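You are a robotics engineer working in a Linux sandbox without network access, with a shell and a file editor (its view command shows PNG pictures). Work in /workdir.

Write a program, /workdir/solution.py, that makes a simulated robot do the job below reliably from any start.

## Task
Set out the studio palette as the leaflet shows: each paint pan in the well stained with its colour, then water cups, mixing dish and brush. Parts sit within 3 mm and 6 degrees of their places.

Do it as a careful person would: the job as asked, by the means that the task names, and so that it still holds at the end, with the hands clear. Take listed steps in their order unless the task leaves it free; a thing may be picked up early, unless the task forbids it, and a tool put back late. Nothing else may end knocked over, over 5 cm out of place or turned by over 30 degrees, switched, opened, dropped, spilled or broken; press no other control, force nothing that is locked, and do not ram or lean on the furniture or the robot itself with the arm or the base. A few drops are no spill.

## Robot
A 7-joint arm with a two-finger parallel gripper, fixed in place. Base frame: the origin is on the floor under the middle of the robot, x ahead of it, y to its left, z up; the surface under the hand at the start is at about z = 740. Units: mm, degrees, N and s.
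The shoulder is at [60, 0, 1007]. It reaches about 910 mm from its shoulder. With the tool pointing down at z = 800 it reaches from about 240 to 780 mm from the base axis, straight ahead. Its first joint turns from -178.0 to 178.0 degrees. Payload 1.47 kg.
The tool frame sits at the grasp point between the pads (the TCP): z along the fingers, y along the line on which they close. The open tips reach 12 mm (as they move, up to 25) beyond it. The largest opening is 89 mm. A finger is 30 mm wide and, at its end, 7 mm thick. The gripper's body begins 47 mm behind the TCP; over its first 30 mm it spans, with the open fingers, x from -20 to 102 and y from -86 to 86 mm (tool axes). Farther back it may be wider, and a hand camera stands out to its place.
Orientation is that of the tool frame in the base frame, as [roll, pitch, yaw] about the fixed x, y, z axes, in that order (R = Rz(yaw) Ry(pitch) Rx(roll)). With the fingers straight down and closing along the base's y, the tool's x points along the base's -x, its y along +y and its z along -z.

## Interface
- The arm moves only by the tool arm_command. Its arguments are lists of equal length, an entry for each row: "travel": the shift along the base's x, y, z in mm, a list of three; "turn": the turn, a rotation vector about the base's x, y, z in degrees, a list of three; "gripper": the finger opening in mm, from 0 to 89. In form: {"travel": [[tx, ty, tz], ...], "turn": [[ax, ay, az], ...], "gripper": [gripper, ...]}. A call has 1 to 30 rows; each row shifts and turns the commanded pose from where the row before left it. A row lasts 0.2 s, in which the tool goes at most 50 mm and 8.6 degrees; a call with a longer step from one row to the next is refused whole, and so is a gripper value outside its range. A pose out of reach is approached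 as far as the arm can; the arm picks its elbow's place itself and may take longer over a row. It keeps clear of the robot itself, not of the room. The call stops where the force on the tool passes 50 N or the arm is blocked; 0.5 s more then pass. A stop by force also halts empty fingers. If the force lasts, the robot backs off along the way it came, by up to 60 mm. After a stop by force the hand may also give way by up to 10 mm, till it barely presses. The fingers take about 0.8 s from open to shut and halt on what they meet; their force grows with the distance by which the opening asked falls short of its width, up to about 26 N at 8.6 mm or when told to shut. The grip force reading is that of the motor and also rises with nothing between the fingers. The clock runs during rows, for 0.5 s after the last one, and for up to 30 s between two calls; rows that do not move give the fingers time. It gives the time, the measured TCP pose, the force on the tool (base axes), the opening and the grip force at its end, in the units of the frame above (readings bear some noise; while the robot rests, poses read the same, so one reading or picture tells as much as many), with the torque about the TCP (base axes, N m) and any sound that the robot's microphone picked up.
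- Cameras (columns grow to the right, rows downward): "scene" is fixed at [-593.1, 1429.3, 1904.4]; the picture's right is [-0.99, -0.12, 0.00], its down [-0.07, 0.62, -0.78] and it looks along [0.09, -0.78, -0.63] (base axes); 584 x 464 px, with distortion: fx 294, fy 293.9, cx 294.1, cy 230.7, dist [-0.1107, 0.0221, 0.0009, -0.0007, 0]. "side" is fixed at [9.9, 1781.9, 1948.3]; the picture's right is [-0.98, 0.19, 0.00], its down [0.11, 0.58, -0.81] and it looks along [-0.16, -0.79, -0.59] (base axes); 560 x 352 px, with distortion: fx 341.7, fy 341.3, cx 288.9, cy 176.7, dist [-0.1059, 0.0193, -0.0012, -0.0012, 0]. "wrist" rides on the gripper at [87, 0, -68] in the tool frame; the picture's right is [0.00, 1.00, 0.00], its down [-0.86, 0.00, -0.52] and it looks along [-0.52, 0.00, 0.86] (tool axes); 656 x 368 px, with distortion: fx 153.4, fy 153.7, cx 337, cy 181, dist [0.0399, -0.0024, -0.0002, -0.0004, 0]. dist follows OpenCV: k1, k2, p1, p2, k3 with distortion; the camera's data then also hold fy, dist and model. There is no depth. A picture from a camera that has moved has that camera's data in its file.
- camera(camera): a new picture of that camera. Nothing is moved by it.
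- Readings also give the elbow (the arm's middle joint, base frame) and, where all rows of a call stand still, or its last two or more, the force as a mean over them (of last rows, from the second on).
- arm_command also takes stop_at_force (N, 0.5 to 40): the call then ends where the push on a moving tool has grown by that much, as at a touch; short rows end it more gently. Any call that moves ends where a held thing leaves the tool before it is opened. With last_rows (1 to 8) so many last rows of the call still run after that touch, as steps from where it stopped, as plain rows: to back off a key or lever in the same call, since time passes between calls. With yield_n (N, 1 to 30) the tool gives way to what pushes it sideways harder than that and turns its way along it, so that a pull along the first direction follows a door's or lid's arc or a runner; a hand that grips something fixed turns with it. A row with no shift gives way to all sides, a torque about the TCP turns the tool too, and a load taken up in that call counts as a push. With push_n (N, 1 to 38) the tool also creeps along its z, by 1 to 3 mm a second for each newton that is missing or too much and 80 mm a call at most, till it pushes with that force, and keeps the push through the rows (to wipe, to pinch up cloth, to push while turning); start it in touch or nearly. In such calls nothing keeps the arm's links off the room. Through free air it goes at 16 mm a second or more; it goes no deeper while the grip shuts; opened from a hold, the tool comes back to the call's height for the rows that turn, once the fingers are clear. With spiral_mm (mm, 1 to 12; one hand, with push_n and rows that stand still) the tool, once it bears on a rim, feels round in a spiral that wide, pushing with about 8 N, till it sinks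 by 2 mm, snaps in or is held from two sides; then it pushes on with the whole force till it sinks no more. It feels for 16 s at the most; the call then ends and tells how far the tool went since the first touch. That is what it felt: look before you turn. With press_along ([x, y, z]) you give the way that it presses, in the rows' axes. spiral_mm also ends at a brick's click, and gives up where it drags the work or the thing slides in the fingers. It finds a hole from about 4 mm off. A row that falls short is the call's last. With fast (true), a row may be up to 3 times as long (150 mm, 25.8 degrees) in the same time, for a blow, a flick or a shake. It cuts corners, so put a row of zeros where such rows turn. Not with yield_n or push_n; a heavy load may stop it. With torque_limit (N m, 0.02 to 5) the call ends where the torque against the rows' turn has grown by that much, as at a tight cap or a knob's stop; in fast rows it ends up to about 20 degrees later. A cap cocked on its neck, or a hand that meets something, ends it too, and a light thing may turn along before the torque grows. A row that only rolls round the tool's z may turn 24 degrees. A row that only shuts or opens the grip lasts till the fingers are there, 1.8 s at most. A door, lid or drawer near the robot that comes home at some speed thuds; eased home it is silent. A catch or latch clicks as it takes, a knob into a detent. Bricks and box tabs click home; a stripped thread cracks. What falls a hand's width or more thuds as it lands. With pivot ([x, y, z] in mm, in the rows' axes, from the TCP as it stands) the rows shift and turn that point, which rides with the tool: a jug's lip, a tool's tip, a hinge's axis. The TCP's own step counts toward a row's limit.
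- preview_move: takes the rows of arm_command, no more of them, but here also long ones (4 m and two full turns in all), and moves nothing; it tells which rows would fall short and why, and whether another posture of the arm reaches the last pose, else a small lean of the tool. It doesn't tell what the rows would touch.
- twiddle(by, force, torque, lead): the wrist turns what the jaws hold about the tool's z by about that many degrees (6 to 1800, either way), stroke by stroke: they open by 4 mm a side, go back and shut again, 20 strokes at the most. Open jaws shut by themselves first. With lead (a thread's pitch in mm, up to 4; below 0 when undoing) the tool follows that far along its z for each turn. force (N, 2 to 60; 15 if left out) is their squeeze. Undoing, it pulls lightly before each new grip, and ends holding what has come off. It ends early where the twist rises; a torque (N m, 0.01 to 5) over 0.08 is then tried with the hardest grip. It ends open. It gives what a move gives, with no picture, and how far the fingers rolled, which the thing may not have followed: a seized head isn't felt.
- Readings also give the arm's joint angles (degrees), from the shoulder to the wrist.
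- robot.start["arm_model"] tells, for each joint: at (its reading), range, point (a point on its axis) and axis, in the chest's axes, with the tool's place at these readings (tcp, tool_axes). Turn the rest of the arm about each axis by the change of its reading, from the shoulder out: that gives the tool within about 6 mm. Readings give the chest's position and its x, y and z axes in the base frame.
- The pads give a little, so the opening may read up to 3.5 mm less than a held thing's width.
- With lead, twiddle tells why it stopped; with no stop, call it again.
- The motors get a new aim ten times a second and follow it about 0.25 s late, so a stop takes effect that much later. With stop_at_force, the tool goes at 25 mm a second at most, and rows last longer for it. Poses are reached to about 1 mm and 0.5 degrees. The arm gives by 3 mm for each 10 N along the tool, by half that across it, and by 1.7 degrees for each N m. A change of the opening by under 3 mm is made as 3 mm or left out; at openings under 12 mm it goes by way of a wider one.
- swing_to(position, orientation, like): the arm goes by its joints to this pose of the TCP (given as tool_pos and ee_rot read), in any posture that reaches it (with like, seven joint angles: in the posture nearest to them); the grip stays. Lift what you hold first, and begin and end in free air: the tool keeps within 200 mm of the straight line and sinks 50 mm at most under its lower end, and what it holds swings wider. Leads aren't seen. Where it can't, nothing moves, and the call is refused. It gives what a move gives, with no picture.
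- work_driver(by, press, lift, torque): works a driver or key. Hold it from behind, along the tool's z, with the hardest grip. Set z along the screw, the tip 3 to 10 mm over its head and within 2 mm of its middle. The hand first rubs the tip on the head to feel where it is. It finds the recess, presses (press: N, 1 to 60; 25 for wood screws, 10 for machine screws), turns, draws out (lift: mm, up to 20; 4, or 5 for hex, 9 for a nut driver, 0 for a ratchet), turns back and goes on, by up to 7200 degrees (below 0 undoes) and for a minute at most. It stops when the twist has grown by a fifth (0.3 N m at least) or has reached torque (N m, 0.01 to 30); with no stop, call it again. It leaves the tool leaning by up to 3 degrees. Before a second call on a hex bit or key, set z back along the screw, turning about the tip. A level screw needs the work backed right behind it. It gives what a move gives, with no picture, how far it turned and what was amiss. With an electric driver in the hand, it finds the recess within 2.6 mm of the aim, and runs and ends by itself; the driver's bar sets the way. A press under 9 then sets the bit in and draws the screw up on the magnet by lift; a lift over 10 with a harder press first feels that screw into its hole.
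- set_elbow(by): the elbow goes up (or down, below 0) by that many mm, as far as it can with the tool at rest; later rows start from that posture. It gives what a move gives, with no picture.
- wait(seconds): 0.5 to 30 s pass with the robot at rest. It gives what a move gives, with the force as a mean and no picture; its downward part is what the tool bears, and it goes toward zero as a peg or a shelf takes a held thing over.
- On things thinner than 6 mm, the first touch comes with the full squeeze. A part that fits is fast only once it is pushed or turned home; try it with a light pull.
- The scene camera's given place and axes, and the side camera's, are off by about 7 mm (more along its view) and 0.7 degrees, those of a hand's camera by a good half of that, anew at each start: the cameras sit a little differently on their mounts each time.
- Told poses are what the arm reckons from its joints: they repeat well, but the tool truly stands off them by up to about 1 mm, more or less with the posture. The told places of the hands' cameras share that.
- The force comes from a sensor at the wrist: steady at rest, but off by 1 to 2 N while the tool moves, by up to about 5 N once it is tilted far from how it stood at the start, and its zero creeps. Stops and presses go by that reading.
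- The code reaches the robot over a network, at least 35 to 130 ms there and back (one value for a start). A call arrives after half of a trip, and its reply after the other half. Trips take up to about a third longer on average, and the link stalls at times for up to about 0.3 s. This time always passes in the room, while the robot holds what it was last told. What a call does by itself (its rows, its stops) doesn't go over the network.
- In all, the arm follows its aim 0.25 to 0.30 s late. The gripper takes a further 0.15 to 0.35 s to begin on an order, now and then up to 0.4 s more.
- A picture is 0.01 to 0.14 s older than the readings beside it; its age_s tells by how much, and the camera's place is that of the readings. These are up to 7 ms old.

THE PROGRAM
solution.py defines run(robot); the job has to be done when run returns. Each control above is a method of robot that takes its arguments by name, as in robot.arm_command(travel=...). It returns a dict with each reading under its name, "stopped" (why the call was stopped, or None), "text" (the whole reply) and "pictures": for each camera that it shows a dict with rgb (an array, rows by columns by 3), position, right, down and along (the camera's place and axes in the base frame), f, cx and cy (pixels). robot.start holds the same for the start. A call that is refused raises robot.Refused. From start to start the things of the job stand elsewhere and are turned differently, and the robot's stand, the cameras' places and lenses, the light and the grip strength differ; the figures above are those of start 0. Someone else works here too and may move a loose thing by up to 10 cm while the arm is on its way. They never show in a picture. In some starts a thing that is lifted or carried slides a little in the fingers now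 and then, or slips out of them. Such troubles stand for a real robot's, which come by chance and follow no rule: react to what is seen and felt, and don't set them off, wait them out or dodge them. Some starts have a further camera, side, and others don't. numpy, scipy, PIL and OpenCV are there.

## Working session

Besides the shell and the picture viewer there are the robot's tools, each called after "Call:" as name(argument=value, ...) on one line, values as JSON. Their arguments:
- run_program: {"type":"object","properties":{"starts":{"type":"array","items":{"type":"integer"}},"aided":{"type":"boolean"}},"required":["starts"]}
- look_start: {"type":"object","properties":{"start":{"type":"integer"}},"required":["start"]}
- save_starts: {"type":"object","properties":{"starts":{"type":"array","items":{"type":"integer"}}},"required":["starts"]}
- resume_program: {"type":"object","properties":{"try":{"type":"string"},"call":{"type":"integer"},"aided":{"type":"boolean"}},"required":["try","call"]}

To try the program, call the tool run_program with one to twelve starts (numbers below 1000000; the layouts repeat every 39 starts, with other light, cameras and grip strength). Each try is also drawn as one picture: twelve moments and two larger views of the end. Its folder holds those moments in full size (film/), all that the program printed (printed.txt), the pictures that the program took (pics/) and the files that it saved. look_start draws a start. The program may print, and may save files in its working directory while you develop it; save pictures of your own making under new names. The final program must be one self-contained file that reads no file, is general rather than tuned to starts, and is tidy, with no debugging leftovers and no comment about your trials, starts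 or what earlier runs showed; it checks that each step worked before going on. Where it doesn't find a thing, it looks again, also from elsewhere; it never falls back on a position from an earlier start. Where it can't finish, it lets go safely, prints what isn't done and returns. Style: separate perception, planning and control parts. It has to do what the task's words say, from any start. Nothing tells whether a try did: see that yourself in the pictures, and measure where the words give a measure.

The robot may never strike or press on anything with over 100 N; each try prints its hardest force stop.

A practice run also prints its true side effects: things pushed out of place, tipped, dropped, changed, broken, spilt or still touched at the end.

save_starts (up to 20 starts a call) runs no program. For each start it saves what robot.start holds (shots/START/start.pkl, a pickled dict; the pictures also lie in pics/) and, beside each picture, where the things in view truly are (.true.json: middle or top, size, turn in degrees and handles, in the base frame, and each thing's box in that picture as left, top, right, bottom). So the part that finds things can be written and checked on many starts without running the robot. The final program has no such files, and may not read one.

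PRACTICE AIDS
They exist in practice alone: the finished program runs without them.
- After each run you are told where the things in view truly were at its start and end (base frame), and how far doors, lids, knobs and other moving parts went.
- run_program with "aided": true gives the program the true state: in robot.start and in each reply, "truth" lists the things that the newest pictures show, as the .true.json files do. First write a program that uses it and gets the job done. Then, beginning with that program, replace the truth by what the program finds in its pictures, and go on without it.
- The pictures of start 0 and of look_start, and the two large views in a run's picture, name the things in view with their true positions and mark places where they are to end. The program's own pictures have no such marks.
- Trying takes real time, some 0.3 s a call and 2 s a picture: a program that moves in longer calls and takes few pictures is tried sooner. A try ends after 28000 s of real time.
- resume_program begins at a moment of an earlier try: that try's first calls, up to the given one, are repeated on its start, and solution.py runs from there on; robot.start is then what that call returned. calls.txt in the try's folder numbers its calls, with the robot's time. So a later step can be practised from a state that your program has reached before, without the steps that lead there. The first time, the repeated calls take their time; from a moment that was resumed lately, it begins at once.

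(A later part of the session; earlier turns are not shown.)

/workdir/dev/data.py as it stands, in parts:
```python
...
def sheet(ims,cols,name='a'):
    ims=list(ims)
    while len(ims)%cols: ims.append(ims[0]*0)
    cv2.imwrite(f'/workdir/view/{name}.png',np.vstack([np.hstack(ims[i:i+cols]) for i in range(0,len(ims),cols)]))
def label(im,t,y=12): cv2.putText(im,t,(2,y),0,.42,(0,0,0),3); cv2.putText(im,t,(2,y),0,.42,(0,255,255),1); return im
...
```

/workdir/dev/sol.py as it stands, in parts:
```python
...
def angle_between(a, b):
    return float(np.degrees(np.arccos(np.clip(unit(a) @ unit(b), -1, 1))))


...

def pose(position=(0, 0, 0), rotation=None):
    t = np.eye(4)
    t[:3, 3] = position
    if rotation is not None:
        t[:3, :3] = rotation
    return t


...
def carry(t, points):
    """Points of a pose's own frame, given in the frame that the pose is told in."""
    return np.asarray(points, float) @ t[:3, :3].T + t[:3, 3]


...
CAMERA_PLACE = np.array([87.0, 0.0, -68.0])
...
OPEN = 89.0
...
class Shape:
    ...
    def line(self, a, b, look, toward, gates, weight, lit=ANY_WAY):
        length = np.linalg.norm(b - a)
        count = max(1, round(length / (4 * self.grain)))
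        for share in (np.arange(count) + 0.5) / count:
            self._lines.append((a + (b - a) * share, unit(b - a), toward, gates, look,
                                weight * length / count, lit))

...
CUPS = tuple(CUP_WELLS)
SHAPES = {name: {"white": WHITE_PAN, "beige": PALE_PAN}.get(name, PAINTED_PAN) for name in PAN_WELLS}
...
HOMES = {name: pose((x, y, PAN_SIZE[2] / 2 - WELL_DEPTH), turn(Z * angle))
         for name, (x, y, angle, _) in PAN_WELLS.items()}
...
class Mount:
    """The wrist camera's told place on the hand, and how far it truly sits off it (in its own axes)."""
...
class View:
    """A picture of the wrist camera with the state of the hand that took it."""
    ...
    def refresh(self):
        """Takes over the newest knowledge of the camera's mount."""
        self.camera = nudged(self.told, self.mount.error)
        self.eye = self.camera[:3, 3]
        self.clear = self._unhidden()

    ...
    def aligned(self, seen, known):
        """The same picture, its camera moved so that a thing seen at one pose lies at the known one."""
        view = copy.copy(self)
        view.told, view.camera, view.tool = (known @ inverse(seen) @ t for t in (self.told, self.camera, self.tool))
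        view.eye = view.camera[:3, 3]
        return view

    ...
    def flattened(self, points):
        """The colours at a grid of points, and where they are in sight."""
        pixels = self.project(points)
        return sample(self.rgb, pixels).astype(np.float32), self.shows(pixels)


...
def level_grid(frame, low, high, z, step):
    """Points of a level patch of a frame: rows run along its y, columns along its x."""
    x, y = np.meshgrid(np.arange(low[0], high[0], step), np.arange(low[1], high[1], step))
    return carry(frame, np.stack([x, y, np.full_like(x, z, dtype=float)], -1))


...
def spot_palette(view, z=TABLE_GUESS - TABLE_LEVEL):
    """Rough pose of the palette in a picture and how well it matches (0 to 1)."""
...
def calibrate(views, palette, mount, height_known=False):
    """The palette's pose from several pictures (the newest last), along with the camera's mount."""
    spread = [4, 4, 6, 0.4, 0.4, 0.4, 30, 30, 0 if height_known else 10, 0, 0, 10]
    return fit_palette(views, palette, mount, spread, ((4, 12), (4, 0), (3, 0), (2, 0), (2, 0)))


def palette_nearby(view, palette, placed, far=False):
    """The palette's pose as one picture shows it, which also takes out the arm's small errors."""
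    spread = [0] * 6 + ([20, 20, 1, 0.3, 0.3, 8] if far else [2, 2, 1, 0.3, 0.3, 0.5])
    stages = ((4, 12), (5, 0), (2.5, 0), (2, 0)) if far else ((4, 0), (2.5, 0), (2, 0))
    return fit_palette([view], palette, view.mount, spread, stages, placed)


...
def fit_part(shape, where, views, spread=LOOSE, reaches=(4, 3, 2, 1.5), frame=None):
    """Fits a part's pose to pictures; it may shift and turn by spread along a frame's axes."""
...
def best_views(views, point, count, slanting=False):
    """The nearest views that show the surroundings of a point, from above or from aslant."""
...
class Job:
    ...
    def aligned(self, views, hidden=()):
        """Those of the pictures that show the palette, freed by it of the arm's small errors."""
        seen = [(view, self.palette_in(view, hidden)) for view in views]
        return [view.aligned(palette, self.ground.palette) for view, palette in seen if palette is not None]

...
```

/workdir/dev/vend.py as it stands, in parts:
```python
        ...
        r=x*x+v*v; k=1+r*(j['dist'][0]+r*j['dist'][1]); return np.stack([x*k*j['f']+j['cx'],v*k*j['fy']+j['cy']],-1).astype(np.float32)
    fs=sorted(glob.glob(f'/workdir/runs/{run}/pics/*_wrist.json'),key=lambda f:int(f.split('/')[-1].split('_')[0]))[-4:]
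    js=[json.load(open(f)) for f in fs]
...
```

View /workdir/view/a.png

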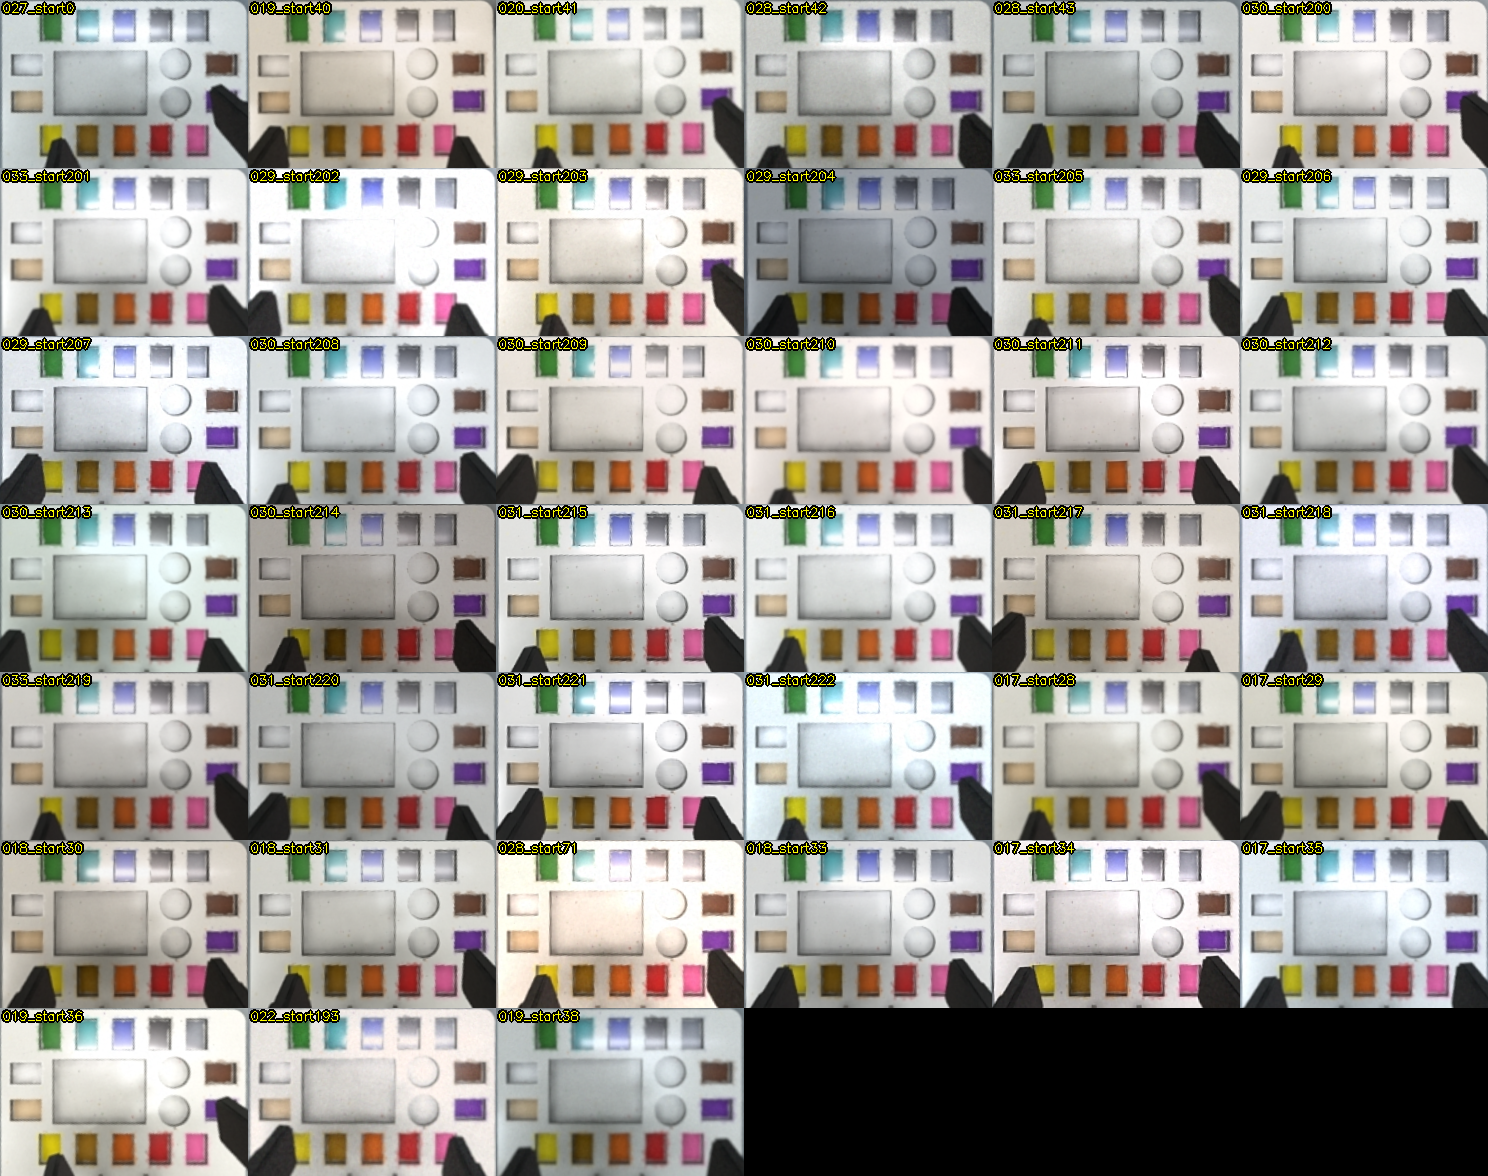

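Call:
run_program(starts=[231,232,233,234,235,236,237,238], aided=false)

```text
start 231: the program ran to its end; ended at 1063 s after 876 calls; force stops 0; side effects: none; picture: runs/035_start231/film.png
truly, at the start (base frame, mm): green paint pan middle [312.0, -249.0, 756.0], turned -15.0 degrees; teal paint pan middle [315.0, -137.0, 759.0], turned -97.0 degrees; blue paint pan middle [458.0, -134.0, 759.0], turned -120.0 degrees; black paint pan middle [271.0, 230.0, 759.0], turned 76.0 degrees; grey paint pan middle [396.0, -208.0, 759.0], turned 111.0 degrees; brown paint pan middle [269.0, 311.0, 759.0], turned 102.0 degrees; purple paint pan middle [610.0, 365.0, 759.0], turned 52.0 degrees; pink paint pan middle [585.0, 442.0, 759.0], turned -10.0 degrees; red paint pan middle [275.0, 95.0, 759.0], turned 107.0 degrees; orange paint pan middle [257.0, -1.0, 756.0], turned 87.0 degrees; gold paint pan middle [537.0, -256.0, 754.0], turned -143.0 degrees; yellow paint pan middle [412.0, 483.0, 759.0], turned -154.0 degrees; beige paint pan middle [417.0, 407.0, 759.0], turned -65.0 degrees; white paint pan middle [622.0, -165.0, 756.0], turned 122.0 degrees; mixing dish middle [500.0, 395.0, 766.0], turned -86.0 degrees; small water cup middle [529.0, -94.0, 768.0], turned 116.0 degrees
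truly, at the end (base frame, mm): green paint pan middle [517.0, 222.0, 765.0], turned -90.0 degrees; teal paint pan middle [517.0, 176.0, 765.0], turned -90.0 degrees; blue paint pan middle [517.0, 131.0, 765.0], turned -90.0 degrees; black paint pan middle [517.0, 84.0, 765.0], turned 90.0 degrees; grey paint pan middle [517.0, 38.0, 765.0], turned -90.0 degrees; brown paint pan middle [468.0, 8.0, 765.0], turned 0.0 degrees; purple paint pan middle [422.0, 8.0, 765.0], turned 180.0 degrees; pink paint pan middle [373.0, 38.0, 765.0], turned -90.0 degrees; red paint pan middle [373.0, 84.0, 765.0], turned 90.0 degrees; orange paint pan middle [373.0, 130.0, 765.0], turned 90.0 degrees; gold paint pan middle [373.0, 176.0, 765.0], turned -91.0 degrees; yellow paint pan middle [373.0, 222.0, 765.0], turned 90.0 degrees; beige paint pan middle [421.0, 252.0, 765.0], turned 180.0 degrees; white paint pan middle [467.0, 252.0, 765.0], turned 0.0 degrees; mixing dish middle [445.0, 160.0, 772.0], turned -90.0 degrees; small water cup middle [421.0, 66.0, 774.0], turned 115.0 degrees
The palette is set out.

start 232: the program ran to its end; ended at 1027 s after 783 calls; force stops 0; side effects: none; picture: runs/035_start232/film.png
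truly, at the start (base frame, mm): green paint pan middle [619.0, 171.0, 759.0], turned 131.0 degrees; teal paint pan middle [777.0, 187.0, 759.0], turned -164.0 degrees; blue paint pan middle [682.0, 221.0, 759.0], turned -68.0 degrees; black paint pan middle [196.0, 414.0, 759.0], turned -89.0 degrees; grey paint pan middle [748.0, 127.0, 759.0], turned 40.0 degrees; brown paint pan middle [284.0, 316.0, 759.0], turned -149.0 degrees; purple paint pan middle [261.0, 672.0, 759.0], turned 71.0 degrees; pink paint pan middle [92.0, 527.0, 756.0], turned -159.0 degrees; red paint pan middle [658.0, 390.0, 759.0], turned 23.0 degrees; orange paint pan middle [510.0, 49.0, 753.0], turned 48.0 degrees; gold paint pan middle [558.0, 114.0, 759.0], turned -101.0 degrees; yellow paint pan middle [152.0, 612.0, 748.0], turned 22.0 degrees; beige paint pan middle [199.0, 643.0, 754.0], turned 171.0 degrees; white paint pan middle [368.0, 223.0, 759.0], turned 21.0 degrees; mixing dish middle [322.0, 598.0, 766.0], turned -41.0 degrees; small water cup middle [742.0, 362.0, 763.0], turned 83.0 degrees
truly, at the end (base frame, mm): green paint pan middle [456.0, 487.0, 765.0], turned 135.0 degrees; teal paint pan middle [489.0, 455.0, 765.0], turned 135.0 degrees; blue paint pan middle [521.0, 423.0, 765.0], turned -45.0 degrees; black paint pan middle [554.0, 389.0, 765.0], turned -45.0 degrees; grey paint pan middle [587.0, 357.0, 765.0], turned 135.0 degrees; brown paint pan middle [573.0, 301.0, 765.0], turned -136.0 degrees; purple paint pan middle [541.0, 269.0, 765.0], turned 45.0 degrees; pink paint pan middle [485.0, 255.0, 765.0], turned 135.0 degrees; red paint pan middle [452.0, 288.0, 765.0], turned -45.0 degrees; orange paint pan middle [420.0, 320.0, 765.0],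 turned 135.0 degrees; gold paint pan middle [387.0, 353.0, 765.0], turned -45.0 degrees; yellow paint pan middle [354.0, 386.0, 765.0], turned -45.0 degrees; beige paint pan middle [368.0, 441.0, 765.0], turned -136.0 degrees; white paint pan middle [401.0, 474.0, 765.0], turned 45.0 degrees; mixing dish middle [449.0, 393.0, 772.0], turned -45.0 degrees; small water cup middle [499.0, 309.0, 774.0], turned 64.0 degrees
The palette is set out.

start 233: the program ran to its end; ended at 685 s after 550 calls; force stops 0; side effects: none; picture: runs/035_start233/film.png
truly, at the start (base frame, mm): green paint pan middle [620.0, 135.0, 759.0], turned 156.0 degrees; teal paint pan middle [658.0, 83.0, 754.0], turned 80.0 degrees; blue paint pan middle [468.0, 45.0, 759.0], turned -89.0 degrees; black paint pan middle [-1.0, 456.0, 759.0], turned -61.0 degrees; grey paint pan middle [505.0, 11.0, 759.0], turned -46.0 degrees; brown paint pan middle [253.0, 639.0, 759.0], turned -1.0 degrees; purple paint pan middle [148.0, 303.0, 759.0], turned 110.0 degrees; pink paint pan middle [161.0, 402.0, 759.0], turned 140.0 degrees; red paint pan middle [684.0, 160.0, 759.0], turned 146.0 degrees; orange paint pan middle [316.0, 144.0, 759.0], turned -91.0 degrees; gold paint pan middle [555.0, -13.0, 755.0], turned -169.0 degrees; yellow paint pan middle [70.0, 580.0, 755.0], turned -170.0 degrees; beige paint pan middle [136.0, 486.0, 759.0], turned -54.0 degrees; white paint pan middle [574.0, 332.0, 759.0], turned -64.0 degrees; mixing dish middle [216.0, 562.0, 766.0], turned -41.0 degrees; small water cup middle [682.0, 240.0, 768.0], turned -134.0 degrees
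truly, at the end (base frame, mm): green paint pan middle [350.0, 452.0, 765.0], turned 135.0 degrees; teal paint pan middle [383.0, 419.0, 765.0], turned -45.0 degrees; blue paint pan middle [416.0, 387.0, 765.0], turned -45.0 degrees; black paint pan middle [448.0, 354.0, 765.0], turned -45.0 degrees; grey paint pan middle [480.0, 322.0, 765.0], turned 135.0 degrees; brown paint pan middle [467.0, 266.0, 765.0], turned 45.0 degrees; purple paint pan middle [434.0, 234.0, 765.0], turned -135.0 degrees; pink paint pan middle [378.0, 221.0, 765.0], turned 135.0 degrees; red paint pan middle [346.0, 253.0, 765.0], turned 135.0 degrees; orange paint pan middle [314.0, 285.0, 765.0], turned -45.0 degrees; gold paint pan middle [281.0, 317.0, 765.0], turned -45.0 degrees; yellow paint pan middle [248.0, 351.0, 765.0], turned 135.0 degrees; beige paint pan middle [262.0, 406.0, 765.0], turned -135.0 degrees; white paint pan middle [294.0, 439.0, 765.0], turned -135.0 degrees; mixing dish middle [344.0, 357.0, 772.0], turned -45.0 degrees; small water cup middle [392.0, 275.0, 774.0], turned -90.0 degrees
The palette is set out.

start 234: the program ran to its end; ended at 730 s after 581 calls; force stops 0; side effects: none; picture: runs/035_start234/film.png
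truly, at the start (base frame, mm): green paint pan middle [374.0, -117.0, 759.0], turned -11.0 degrees; teal paint pan middle [345.0, -197.0, 759.0], turned 137.0 degrees; blue paint pan middle [510.0, -211.0, 759.0], turned -123.0 degrees; black paint pan middle [295.0, 426.0, 759.0], turned 88.0 degrees; grey paint pan middle [404.0, -221.0, 759.0], turned -17.0 degrees; brown paint pan middle [286.0, 508.0, 756.0], turned 143.0 degrees; purple paint pan middle [259.0, 143.0, 757.0], turned 129.0 degrees; pink paint pan middle [586.0, 335.0, 759.0], turned 26.0 degrees; red paint pan middle [607.0, -137.0, 759.0], turned 146.0 degrees; orange paint pan middle [269.0, -60.0, 759.0], turned -141.0 degrees; gold paint pan middle [516.0, -160.0, 759.0], turned -90.0 degrees; yellow paint pan middle [369.0, 493.0, 759.0], turned -86.0 degrees; beige paint pan middle [390.0, 397.0, 759.0], turned -99.0 degrees; white paint pan middle [465.0, -75.0, 759.0], turned -81.0 degrees; mixing dish middle [479.0, 430.0, 766.0], turned -83.0 degrees; small water cup middle [569.0, -72.0, 768.0], turned 162.0 degrees
truly, at the end (base frame, mm): green paint pan middle [517.0, 222.0, 765.0], turned -90.0 degrees; teal paint pan middle [517.0, 176.0, 765.0], turned 90.0 degrees; blue paint pan middle [517.0, 130.0, 765.0], turned -89.0 degrees; black paint pan middle [518.0, 83.0, 765.0], turned 90.0 degrees; grey paint pan middle [517.0, 38.0, 765.0], turned 90.0 degrees; brown paint pan middle [468.0, 8.0, 765.0], turned 0.0 degrees; purple paint pan middle [422.0, 8.0, 765.0], turned -180.0 degrees; pink paint pan middle [373.0, 38.0, 765.0], turned -90.0 degrees; red paint pan middle [373.0, 84.0, 765.0], turned 90.0 degrees; orange paint pan middle [373.0, 130.0, 765.0], turned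 -90.0 degrees; gold paint pan middle [373.0, 176.0, 765.0], turned -90.0 degrees; yellow paint pan middle [373.0, 222.0, 765.0], turned -90.0 degrees; beige paint pan middle [422.0, 252.0, 765.0], turned 180.0 degrees; white paint pan middle [468.0, 252.0, 765.0], turned 0.0 degrees; mixing dish middle [445.0, 160.0, 772.0], turned -90.0 degrees; small water cup middle [422.0, 66.0, 774.0], turned -168.0 degrees
The palette is set out.

start 235: the program ran to its end; ended at 723 s after 585 calls; force stops 0; side effects: none; picture: runs/035_start235/film.png
truly, at the start (base frame, mm): green paint pan middle [609.0, 93.0, 759.0], turned 150.0 degrees; teal paint pan middle [708.0, 94.0, 759.0], turned -171.0 degrees; blue paint pan middle [560.0, 35.0, 759.0], turned 174.0 degrees; black paint pan middle [74.0, 429.0, 756.0], turned -61.0 degrees; grey paint pan middle [639.0, 3.0, 755.0], turned 100.0 degrees; brown paint pan middle [193.0, 370.0, 759.0], turned 88.0 degrees; purple paint pan middle [311.0, 486.0, 759.0], turned 78.0 degrees; pink paint pan middle [341.0, 642.0, 759.0], turned -164.0 degrees; red paint pan middle [541.0, 152.0, 759.0], turned -49.0 degrees; orange paint pan middle [551.0, -52.0, 754.0], turned 136.0 degrees; gold paint pan middle [657.0, 176.0, 759.0], turned -42.0 degrees; yellow paint pan middle [163.0, 530.0, 759.0], turned -49.0 degrees; beige paint pan middle [207.0, 513.0, 759.0], turned 142.0 degrees; white paint pan middle [770.0, 278.0, 753.0], turned 62.0 degrees; mixing dish middle [255.0, 586.0, 766.0], turned -32.0 degrees; small water cup middle [661.0, 320.0, 768.0], turned 39.0 degrees
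truly, at the end (base frame, mm): green paint pan middle [421.0, 452.0, 765.0], turned 135.0 degrees; teal paint pan middle [454.0, 419.0, 765.0], turned 135.0 degrees; blue paint pan middle [486.0, 386.0, 765.0], turned 135.0 degrees; black paint pan middle [519.0, 354.0, 765.0], turned -45.0 degrees; grey paint pan middle [550.0, 321.0, 765.0], turned 135.0 degrees; brown paint pan middle [538.0, 266.0, 765.0], turned 45.0 degrees; purple paint pan middle [505.0, 234.0, 765.0], turned -135.0 degrees; pink paint pan middle [449.0, 220.0, 765.0], turned 135.0 degrees; red paint pan middle [417.0, 252.0, 765.0], turned -45.0 degrees; orange paint pan middle [384.0, 285.0, 765.0], turned 135.0 degrees; gold paint pan middle [352.0, 318.0, 765.0], turned -45.0 degrees; yellow paint pan middle [319.0, 350.0, 765.0], turned -45.0 degrees; beige paint pan middle [333.0, 406.0, 765.0], turned 45.0 degrees; white paint pan middle [365.0, 438.0, 765.0], turned 45.0 degrees; mixing dish middle [414.0, 357.0, 772.0], turned -45.0 degrees; small water cup middle [498.0, 307.0, 774.0], turned 114.0 degrees
The palette is set out.

start 236: the program ran to its end; ended at 956 s after 748 calls; force stops 0; side effects: none; picture: runs/035_start236/film.png
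truly, at the start (base frame, mm): green paint pan middle [496.0, 194.0, 759.0], turned -24.0 degrees; teal paint pan middle [462.0, 156.0, 759.0], turned -140.0 degrees; blue paint pan middle [585.0, 141.0, 753.0], turned 144.0 degrees; black paint pan middle [216.0, 694.0, 759.0], turned 20.0 degrees; grey paint pan middle [484.0, 256.0, 759.0], turned -48.0 degrees; brown paint pan middle [110.0, 298.0, 753.0], turned 42.0 degrees; purple paint pan middle [280.0, 622.0, 759.0], turned 106.0 degrees; pink paint pan middle [42.0, 391.0, 756.0], turned 153.0 degrees; red paint pan middle [395.0, 238.0, 759.0], turned 77.0 degrees; orange paint pan middle [366.0, 161.0, 759.0], turned 79.0 degrees; gold paint pan middle [602.0, 199.0, 759.0], turned -1.0 degrees; yellow paint pan middle [44.0, 611.0, 759.0], turned -4.0 degrees; beige paint pan middle [66.0, 556.0, 759.0], turned -54.0 degrees; white paint pan middle [604.0, 362.0, 754.0], turned 30.0 degrees; mixing dish middle [145.0, 633.0, 766.0], turned -41.0 degrees; small water cup middle [641.0, 248.0, 768.0], turned 100.0 degrees
truly, at the end (base frame, mm): green paint pan middle [281.0, 522.0, 765.0], turned -45.0 degrees; teal paint pan middle [313.0, 490.0, 765.0], turned 135.0 degrees; blue paint pan middle [345.0, 457.0, 765.0], turned 135.0 degrees; black paint pan middle [377.0, 424.0, 765.0], turned 135.0 degrees; grey paint pan middle [410.0, 392.0, 765.0], turned 135.0 degrees; brown paint pan middle [397.0, 336.0, 765.0], turned 45.0 degrees; purple paint pan middle [364.0, 303.0, 765.0], turned -135.0 degrees; pink paint pan middle [308.0, 290.0, 765.0], turned 135.0 degrees; red paint pan middle [275.0, 323.0, 765.0], turned 135.0 degrees; orange paint pan middle [243.0, 356.0, 765.0], turned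 135.0 degrees; gold paint pan middle [211.0, 388.0, 765.0], turned -45.0 degrees; yellow paint pan middle [178.0, 421.0, 765.0], turned -45.0 degrees; beige paint pan middle [192.0, 476.0, 765.0], turned -135.0 degrees; white paint pan middle [224.0, 509.0, 765.0], turned 45.0 degrees; mixing dish middle [273.0, 428.0, 772.0], turned -45.0 degrees; small water cup middle [357.0, 377.0, 774.0], turned 136.0 degrees
The palette is set out.

start 237: the program ran to its end; ended at 734 s after 590 calls; force stops 0; side effects: none; picture: runs/035_start237/film.png
truly, at the start (base frame, mm): green paint pan middle [564.0, 233.0, 759.0], turned 66.0 degrees; teal paint pan middle [461.0, 126.0, 759.0], turned -52.0 degrees; blue paint pan middle [515.0, 103.0, 759.0], turned -76.0 degrees; black paint pan middle [156.0, 495.0, 759.0], turned -159.0 degrees; grey paint pan middle [590.0, 92.0, 754.0], turned -19.0 degrees; brown paint pan middle [108.0, 448.0, 759.0], turned 36.0 degrees; purple paint pan middle [262.0, 265.0, 759.0], turned -100.0 degrees; pink paint pan middle [67.0, 531.0, 759.0], turned 64.0 degrees; red paint pan middle [650.0, 358.0, 759.0], turned -163.0 degrees; orange paint pan middle [297.0, 185.0, 753.0], turned 44.0 degrees; gold paint pan middle [624.0, 166.0, 759.0], turned 10.0 degrees; yellow paint pan middle [91.0, 636.0, 759.0], turned -136.0 degrees; beige paint pan middle [136.0, 556.0, 759.0], turned -54.0 degrees; white paint pan middle [523.0, 276.0, 759.0], turned -36.0 degrees; mixing dish middle [180.0, 660.0, 766.0], turned 150.0 degrees; small water cup middle [708.0, 208.0, 763.0], turned -147.0 degrees
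truly, at the end (base frame, mm): green paint pan middle [350.0, 522.0, 765.0], turned -45.0 degrees; teal paint pan middle [383.0, 490.0, 765.0], turned -45.0 degrees; blue paint pan middle [414.0, 457.0, 765.0], turned 135.0 degrees; black paint pan middle [448.0, 425.0, 765.0], turned -45.0 degrees; grey paint pan middle [481.0, 392.0, 765.0], turned 135.0 degrees; brown paint pan middle [467.0, 337.0, 765.0], turned 45.0 degrees; purple paint pan middle [434.0, 304.0, 765.0], turned 45.0 degrees; pink paint pan middle [379.0, 291.0, 765.0], turned -46.0 degrees; red paint pan middle [346.0, 323.0, 765.0], turned 135.0 degrees; orange paint pan middle [313.0, 355.0, 765.0], turned -45.0 degrees; gold paint pan middle [281.0, 388.0, 765.0], turned -45.0 degrees; yellow paint pan middle [248.0, 420.0, 765.0], turned 135.0 degrees; beige paint pan middle [262.0, 476.0, 765.0], turned -135.0 degrees; white paint pan middle [294.0, 510.0, 765.0], turned 45.0 degrees; mixing dish middle [343.0, 428.0, 772.0], turned 135.0 degrees; small water cup middle [392.0, 345.0, 774.0], turned 137.0 degrees
The palette is set out.

start 238: the program ran to its end; ended at 862 s after 690 calls; force stops 0; side effects: none; picture: runs/035_start238/film.png
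truly, at the start (base frame, mm): green paint pan middle [383.0, -359.0, 754.0], turned -41.0 degrees; teal paint pan middle [478.0, -338.0, 759.0], turned 69.0 degrees; blue paint pan middle [435.0, -267.0, 759.0], turned 133.0 degrees; black paint pan middle [240.0, 201.0, 753.0], turned -14.0 degrees; grey paint pan middle [324.0, -253.0, 759.0], turned -177.0 degrees; brown paint pan middle [294.0, 268.0, 759.0], turned -177.0 degrees; purple paint pan middle [596.0, 196.0, 759.0], turned 107.0 degrees; pink paint pan middle [603.0, 304.0, 759.0], turned 63.0 degrees; red paint pan middle [571.0, -308.0, 759.0], turned 127.0 degrees; orange paint pan middle [281.0, -28.0, 759.0], turned -164.0 degrees; gold paint pan middle [498.0, -238.0, 759.0], turned -1.0 degrees; yellow paint pan middle [457.0, 421.0, 748.0], turned -91.0 degrees; beige paint pan middle [390.0, 297.0, 759.0], turned -99.0 degrees; white paint pan middle [394.0, -165.0, 759.0], turned 44.0 degrees; mixing dish middle [500.0, 295.0, 766.0], turned -86.0 degrees; small water cup middle [657.0, -150.0, 759.0], turned 86.0 degrees
truly, at the end (base frame, mm): green paint pan middle [517.0, 122.0, 765.0], turned -90.0 degrees; teal paint pan middle [517.0, 76.0, 765.0], turned 90.0 degrees; blue paint pan middle [517.0, 30.0, 765.0], turned -90.0 degrees; black paint pan middle [517.0, -15.0, 765.0], turned 90.0 degrees; grey paint pan middle [517.0, -62.0, 765.0], turned -90.0 degrees; brown paint pan middle [468.0, -92.0, 765.0], turned 180.0 degrees; purple paint pan middle [422.0, -91.0, 765.0], turned 180.0 degrees; pink paint pan middle [373.0, -62.0, 765.0], turned 90.0 degrees; red paint pan middle [374.0, -16.0, 765.0], turned 90.0 degrees; orange paint pan middle [373.0, 30.0, 765.0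], turned 90.0 degrees; gold paint pan middle [373.0, 76.0, 765.0], turned 90.0 degrees; yellow paint pan middle [373.0, 123.0, 765.0], turned 90.0 degrees; beige paint pan middle [422.0, 152.0, 765.0], turned 180.0 degrees; white paint pan middle [468.0, 152.0, 765.0], turned 0.0 degrees; mixing dish middle [445.0, 60.0, 772.0], turned -90.0 degrees; small water cup middle [422.0, -34.0, 774.0], turned 70.0 degrees
The palette is set out.
```

```bash
cd /workdir && python dev/vend.py 035_start231:517,222,517,38,373,222 035_start232:456,487,587,357,354,386 035_start233:350,452,480,322,248,351 035_start234:517,222,517,38,373,222 035_start235:421,452,550,321,319,350 035_start236:281,522,410,392,178,421 035_start237:350,522,481,392,248,420 035_start238:517,122,517,-62,373,123; head -c 1500 runs/035_start231/calls.txt; echo; for r in runs/034_* runs/035_*; do echo $r $(grep -ci "thud" $r/calls.txt) $(grep -ci "left\|slip\|lost" $r/calls.txt) $(grep -c spiral $r/calls.txt); done; cmp solution.py runs/035_start238/solution.py && echo same; sed -n 1835,1881p solution.py
```

```text
1 0.1 s camera
2 2.0 s preview_move
3 8.0 s arm_command
4 8.0 s camera
5 8.3 s preview_move
6 10.6 s arm_command
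7 10.7 s camera
8 10.9 s preview_move
9 13.3 s arm_command
10 13.4 s camera
11 13.7 s preview_move
12 18.6 s arm_command
13 18.7 s camera
14 19.0 s preview_move
15 21.9 s arm_command
16 21.9 s camera
17 22.3 s preview_move
18 25.1 s arm_command
19 25.2 s camera
20 25.5 s preview_move
21 28.1 s arm_command
22 28.1 s camera
23 28.5 s preview_move
24 32.1 s arm_command
25 34.3 s arm_command
26 35.1 s arm_command
27 36.4 s arm_command
28 36.4 s preview_move
29 37.7 s arm_command
30 37.8 s camera
31 37.9 s preview_move
32 39.6 s arm_command
33 39.6 s camera
34 40.5 s arm_command
35 44.1 s swing_to
36 44.1 s preview_move
37 45.5 s arm_command
38 45.5 s camera
39 45.7 s preview_move
40 48.4 s arm_command
41 48.5 s camera
42 48.6 s preview_move
43 50.7 s arm_command
44 50.7 s camera
45 50.9 s preview_move
46 54.0 s arm_command
47 54.1 s camera
48 54.2 s preview_move
49 56.8 s arm_command
50 56.8 s camera
51 57.0 s preview_move
52 60.7 s arm_command
53 60.8 s camera
54 60.9 s preview_move
55 63.2 s arm_command
56 63.2 s camera
57 63.4 s preview_move
58 65.9 s arm_command
59 66.0 s camera
60 66.1 s preview_move
61 69.9 s arm_command
62 69.9 s camera
63 70.1 s preview_move
64 73.2 s arm_command
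65 73.3 s camera
66 73.4 s preview_move
67 75.0 s arm_command
68 75.0 s camera
69 75.1 s preview_move
70 77.2 s arm_command
71 77.2 s camera
72 77.3 s preview_move
73 80.5 s arm_comman
runs/034_start223 0 0 0
runs/034_start224 0 0 0
runs/034_start225 0 0 0
runs/034_start226 0 0 0
runs/034_start227 0 0 0
runs/034_start228 0 0 0
runs/034_start229 0 0 0
runs/034_start230 0 0 0
runs/035_start231 0 0 0
runs/035_start232 0 0 0
runs/035_start233 0 0 0
runs/035_start234 0 0 0
runs/035_start235 0 0 0
runs/035_start236 0 0 0
runs/035_start237 0 0 0
runs/035_start238 0 0 0
same
            spot = hub + (target[:3, 3] - hub) * (share, share, 0)
            heading = self.kinematics.azimuth(spot)
            twist = turn(Z * (heading - self.kinematics.azimuth(target[:3, 3])))
            yield pose(spot, hand_axes(heading) if upright else twist @ target[:3, :3])

    def look(self):
        picture = self.robot.camera(camera="wrist")["pictures"]["wrist"]
        return View(picture, self.tool, self.opening, self.mount)


class Hand:
    """Takes, carries and lets go of parts, checking each step; notes where the fingertips snag."""

    def __init__(self, arm):
        self.arm = arm
        self.shape = self.held = None
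        self.width = OPEN
        self.snags = []

    def part(self):
        """The part in the fingers."""
        return Part(self.shape, self.arm.tool @ self.held)

    def is_holding(self):
        return self.held is not None and abs(self.arm.opening - self.width + 1.5) < 4

    def check_hold(self):
        if not self.is_holding():
            raise Trouble("the part is not in the fingers")

    def take(self, part, grip, width):
        """From just behind a grip, goes round the part, shuts the fingers and lifts it."""
        arm, tool = self.arm, part.pose @ grip
        arm.move(backed(tool, HOVER - 6))
        if not arm.feel(tool, 2.5, 4, 10):
            self.snags.append(Snag(carry(tool, Z * tip_reach(width)), tool[:3, 1], lowest_point(arm.tool, arm.grip)))
            arm.move(backed(tool, HOVER))
            raise Blocked("the fingers met something")
        seen = inverse(arm.tool) @ part.pose
        arm.set_grip(max(0.0, width - 12))
        self.shape, self.width = part.shape, width
        self.held = pose(seen[:3, 3] * (1, 0, 1) + Y * inverse(grip)[1, 3], inverse(grip)[:3, :3])
        arm.load = carry(self.held, part.shape.skin)
        self.check_hold()
        arm.move(shifted(arm.aim, Z * 20), 10)
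        self.check_hold()
```

View /workdir/view/a.png

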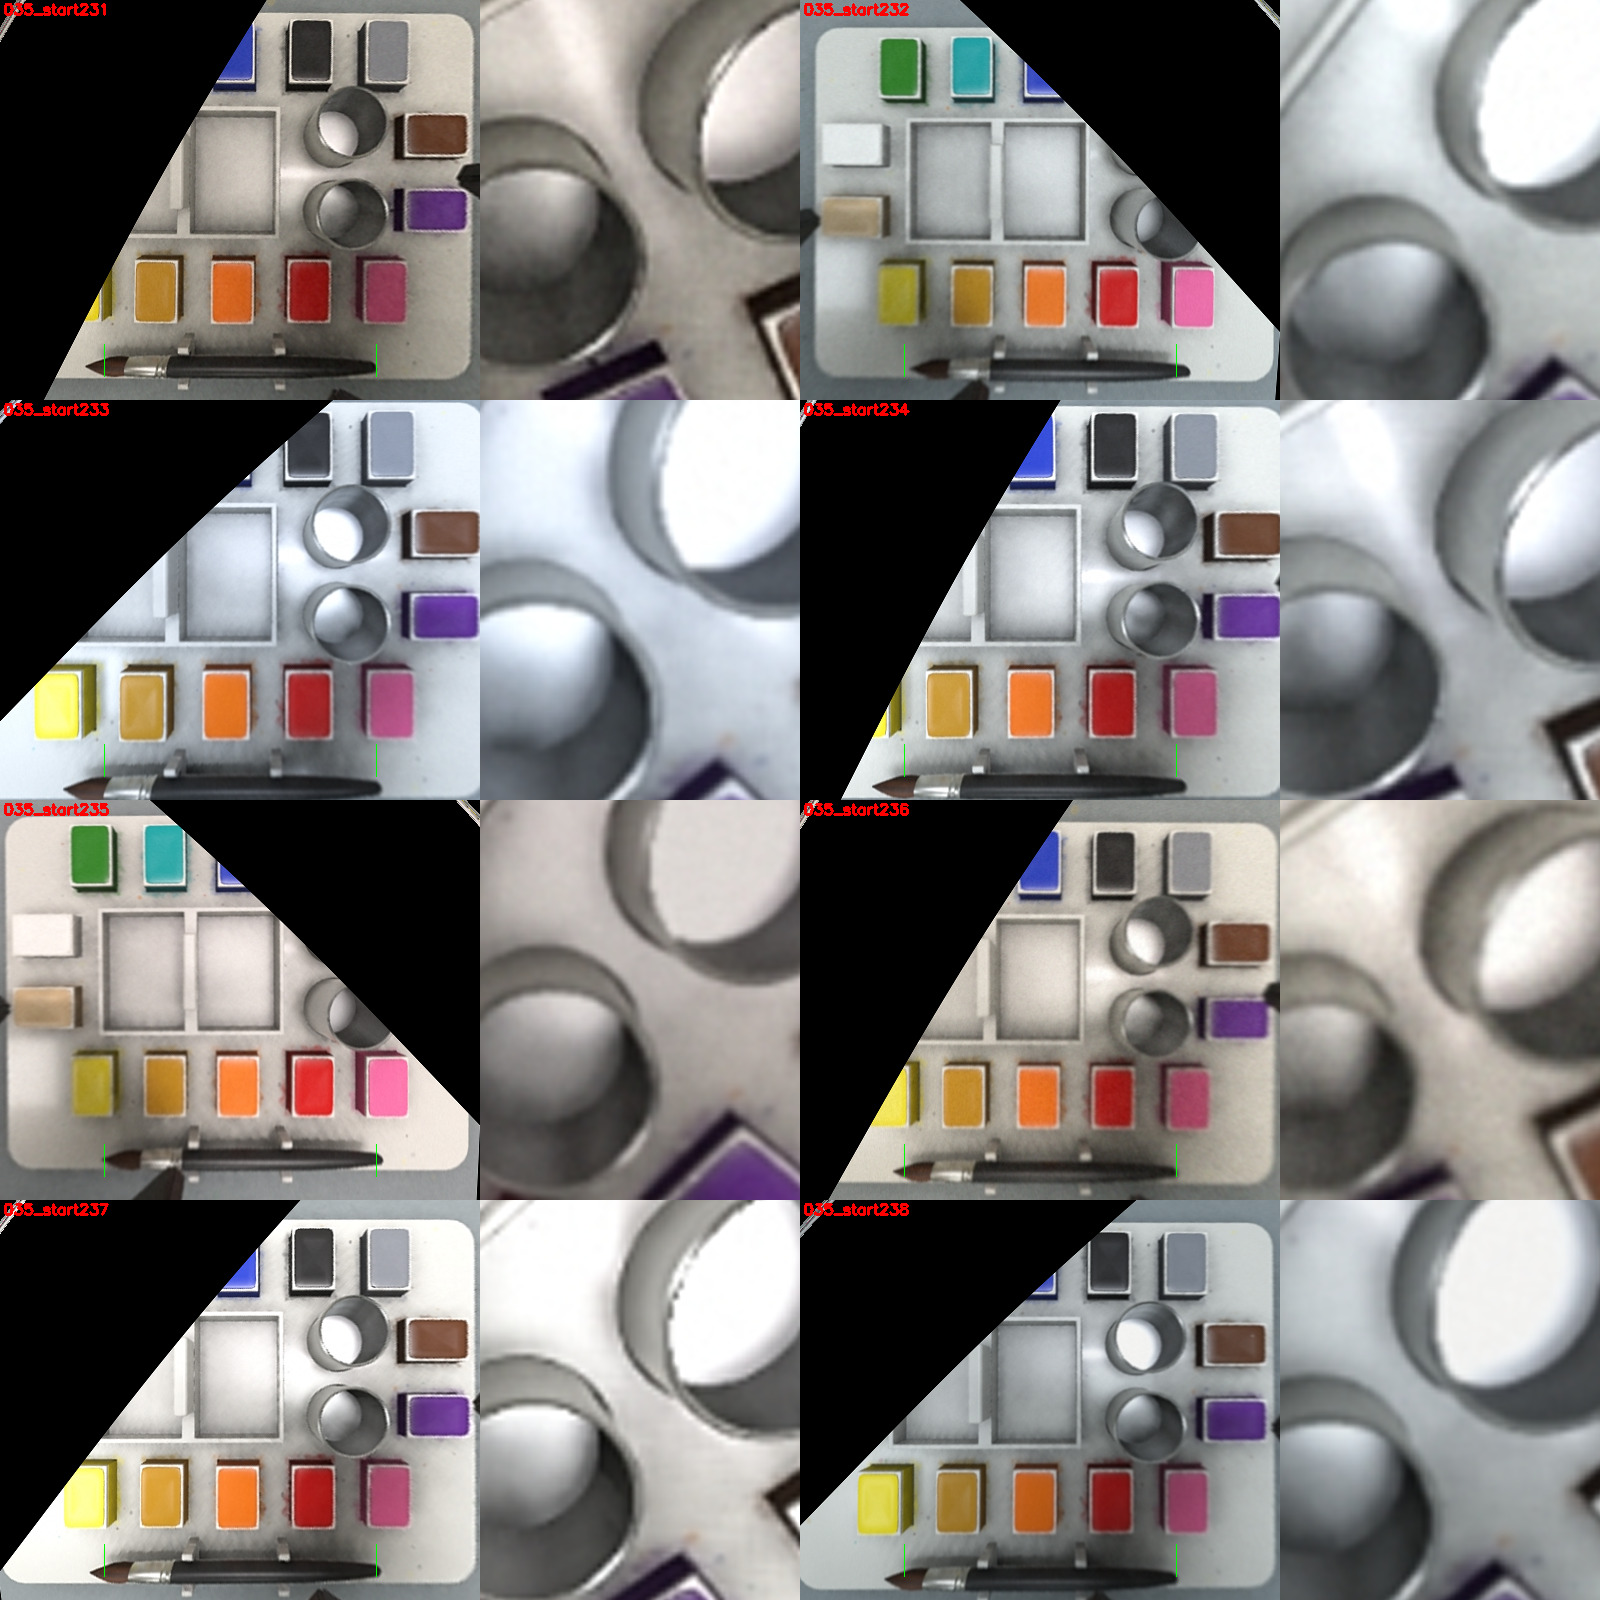

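```bash
cd /workdir/dev && export OMP_NUM_THREADS=1 && grep -n "^def calibrate" -A6 sol.py && grep -n "^def palette_nearby" -A4 sol.py && grep -n "^def level_grid" -A6 sol.py && cat > v11.py <<'EOF'
from data import *
import json,sys
def load(f,mount):
    j=json.load(open(f)); j['rgb']=cv2.imread(f.replace('.json','.png'))[:,:,::-1]
    A=np.array([j['right'],j['down'],j['along']]).T
    N=Rotation.from_matrix(np.array([[0,1,0],[-.52*0-.855,0,-.518],[-.518,0,.855]]).T).as_matrix()
    Rt=Rotation.from_matrix(A).as_matrix()@N.T; tool=pose(np.array(j['position'])-Rt@CAMERA_PLACE,Rt)
    if mount is None: mount=Mount(j,tool)
    return View(j,tool,OPEN,mount),mount
ims=[]
for d in sorted(glob.glob('/workdir/runs/03[45]_start*')):
    fs=sorted(glob.glob(d+'/pics/*_wrist.json'),key=lambda f:int(f.split('/')[-1].split('_')[0]))
    mount=None; vs=[]
    for f in fs[:9]:
        v,mount=load(f,mount); vs.append(v)
    best=max((spot_palette(v)+(i,) for i,v in enumerate(vs[:4])),key=lambda t:t[1]); P=best[0]; i=best[2]
    vs=[v for v in vs[i:i+7]]
    for n in range(1,len(vs)+1): P,sh=calibrate(vs[:n],P,mount)
    last=[load(f,mount)[0] for f in fs[-4:]]
    al=[]
    for v in last:
        v.refresh(); Q,s=palette_nearby(v,P,set(HOMES),far=True)
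        if s>.5: al.append(v.aligned(Q,P))
    out=[]
    for n in ('brush',)+CUPS:
        p=fit_part(SHAPES[n],P@HOMES[n],best_views(al,(P@HOMES[n])[:3,3],3,n!='brush'))
        dd=(p.centre-(P@HOMES[n])[:3,3])@P[:3,:3]
        out.append(f"{n}: {np.round(dd,1)} ang {angle_between(p.pose[:3,2],(P@HOMES[n])[:3,2]):.1f} sc {p.score:.2f}")
    print(d[-8:],round(sh,2),len(al),' | '.join(out),flush=True)
    v=best_views(al,carry(P,(0,-114,10)),1)[0]
    s=3.5; g=level_grid(P,(-105,-128),(105,-100),10.9,1/s)[::-1]
    im=np.ascontiguousarray(np.clip(v.flattened(g)[0],0,255).astype(np.uint8)[:,:,::-1]); im=cv2.resize(im,(735,98))
    for x in (-84.5,85.5):
        for o in(-3,3): cv2.line(im,(int((x+o+105)*s),15),(int((x+o+105)*s),85),(0,200,0),1)
    ims.append(label(im,d[-8:]))
sheet(ims,2)
EOF
time python v11.py
```

```text
660:def calibrate(views, palette, mount, height_known=False):
661-    """The palette's pose from several pictures (the newest last), along with the camera's mount."""
662-    spread = [4, 4, 6, 0.4, 0.4, 0.4, 30, 30, 0 if height_known else 10, 0, 0, 10]
663-    return fit_palette(views, palette, mount, spread, ((4, 12), (4, 0), (3, 0), (2, 0), (2, 0)))
664-
665-
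666-def palette_nearby(view, palette, placed, far=False):
666:def palette_nearby(view, palette, placed, far=False):
667-    """The palette's pose as one picture shows it, which also takes out the arm's small errors."""
668-    spread = [0] * 6 + ([20, 20, 1, 0.3, 0.3, 8] if far else [2, 2, 1, 0.3, 0.3, 0.5])
669-    stages = ((4, 12), (5, 0), (2.5, 0), (2, 0)) if far else ((4, 0), (2.5, 0), (2, 0))
670-    return fit_palette([view], palette, view.mount, spread, stages, placed)
490:def level_grid(frame, low, high, z, step):
491-    """Points of a level patch of a frame: rows run along its y, columns along its x."""
492-    x, y = np.meshgrid(np.arange(low[0], high[0], step), np.arange(low[1], high[1], step))
493-    return carry(frame, np.stack([x, y, np.full_like(x, z, dtype=float)], -1))
494-
495-
496-def crossings(view, points, along, toward):
start223 0.99 4 brush: [-1.8 -0.2  0.9] ang 0.3 sc 0.70 | first cup: [-0.   0.5 -0.3] ang 0.8 sc 0.47 | second cup: [ 0.7 -0.1 -0.5] ang 0.7 sc 0.51
start224 0.97 4 brush: [ 0.1 -2.  -0.3] ang 0.4 sc 0.65 | first cup: [-0.5  0.4 -0.9] ang 3.5 sc 0.28 | second cup: [ 0.9 -0.  -0.9] ang 1.6 sc 0.34
start225 0.98 4 brush: [-0.9 -2.2 -0.7] ang 1.8 sc 0.65 | first cup: [-0.3 -0.1 -0.7] ang 1.1 sc 0.33 | second cup: [ 0.2  0.2 -0.2] ang 3.2 sc 0.38
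start226 0.98 4 brush: [-1.5 -2.8 -1. ] ang 1.5 sc 0.63 | first cup: [-0.1  0.9 -0.2] ang 3.7 sc 0.29 | second cup: [-1.1  0.9  0.4] ang 2.5 sc 0.34
start227 0.99 4 brush: [-1.8 -1.6 -0.4] ang 1.5 sc 0.73 | first cup: [-0.4 -0.3 -0.7] ang 0.7 sc 0.45 | second cup: [ 0.2  0.7 -0.2] ang 2.0 sc 0.50
start228 0.99 4 brush: [-1.9 -2.  -0.4] ang 1.9 sc 0.70 | first cup: [-0.4  0.3 -0.6] ang 0.5 sc 0.40 | second cup: [-0.5  0.1  0.2] ang 0.8 sc 0.47
start229 0.99 4 brush: [-1.5 -2.2 -0.7] ang 1.8 sc 0.68 | first cup: [-0.7  0.5 -0.6] ang 1.4 sc 0.37 | second cup: [0.2 0.7 0.3] ang 1.3 sc 0.41
start230 0.97 4 brush: [-1.8 -2.2 -0.7] ang 1.3 sc 0.61 | first cup: [-0.9  0.7 -0.5] ang 4.0 sc 0.27 | second cup: [ 0.5 -0.1 -0.9] ang 2.9 sc 0.36
start231 0.99 4 brush: [-1.8 -2.1 -1. ] ang 1.9 sc 0.70 | first cup: [-0.2  0.1 -0.4] ang 1.3 sc 0.41 | second cup: [ 0.3 -0.2 -0.5] ang 0.9 sc 0.57
start232 0.95 4 brush: [ 1.2 -1.9 -0.6] ang 0.2 sc 0.68 | first cup: [-0.4  0.4 -0.3] ang 0.1 sc 0.29 | second cup: [ 0.7 -0.1 -0.7] ang 2.5 sc 0.34
start233 0.97 4 brush: [-1.4 -1.8 -0.8] ang 0.4 sc 0.66 | first cup: [-0.8 -0.1 -0.4] ang 1.6 sc 0.35 | second cup: [-0.9  0.2 -0.9] ang 1.2 sc 0.41
start234 0.99 4 brush: [-0.6 -1.8  0.2] ang 0.2 sc 0.67 | first cup: [-0.7  0.4 -0.5] ang 1.2 sc 0.45 | second cup: [-0.2  0.8 -0.3] ang 1.0 sc 0.47
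start235 0.97 4 brush: [ 0.2 -1.5 -0.3] ang 0.4 sc 0.68 | first cup: [2.1 1.5 0.8] ang 3.1 sc 0.30 | second cup: [-0.  -0.7 -0.9] ang 2.7 sc 0.34
start236 0.97 4 brush: [-2.8 -3.  -2.3] ang 1.6 sc 0.64 | first cup: [ 0.1  0.9 -0. ] ang 2.3 sc 0.27 | second cup: [ 0.4 -0.  -0.6] ang 2.1 sc 0.38
start237 0.99 4 brush: [-1.5 -1.  -0.2] ang 1.2 sc 0.71 | first cup: [-0.3  0.4 -0.7] ang 0.5 sc 0.38 | second cup: [-0.4  0.2 -0.3] ang 2.4 sc 0.47
start238 0.96 4 brush: [-2.5 -1.8 -0.9] ang 1.9 sc 0.67 | first cup: [1.  1.1 0.2] ang 1.8 sc 0.30 | second cup: [ 0.4  0.8 -0.4] ang 3.1 sc 0.39
real	1m46.800s
user	1m44.179s
sys	0m3.393s
```

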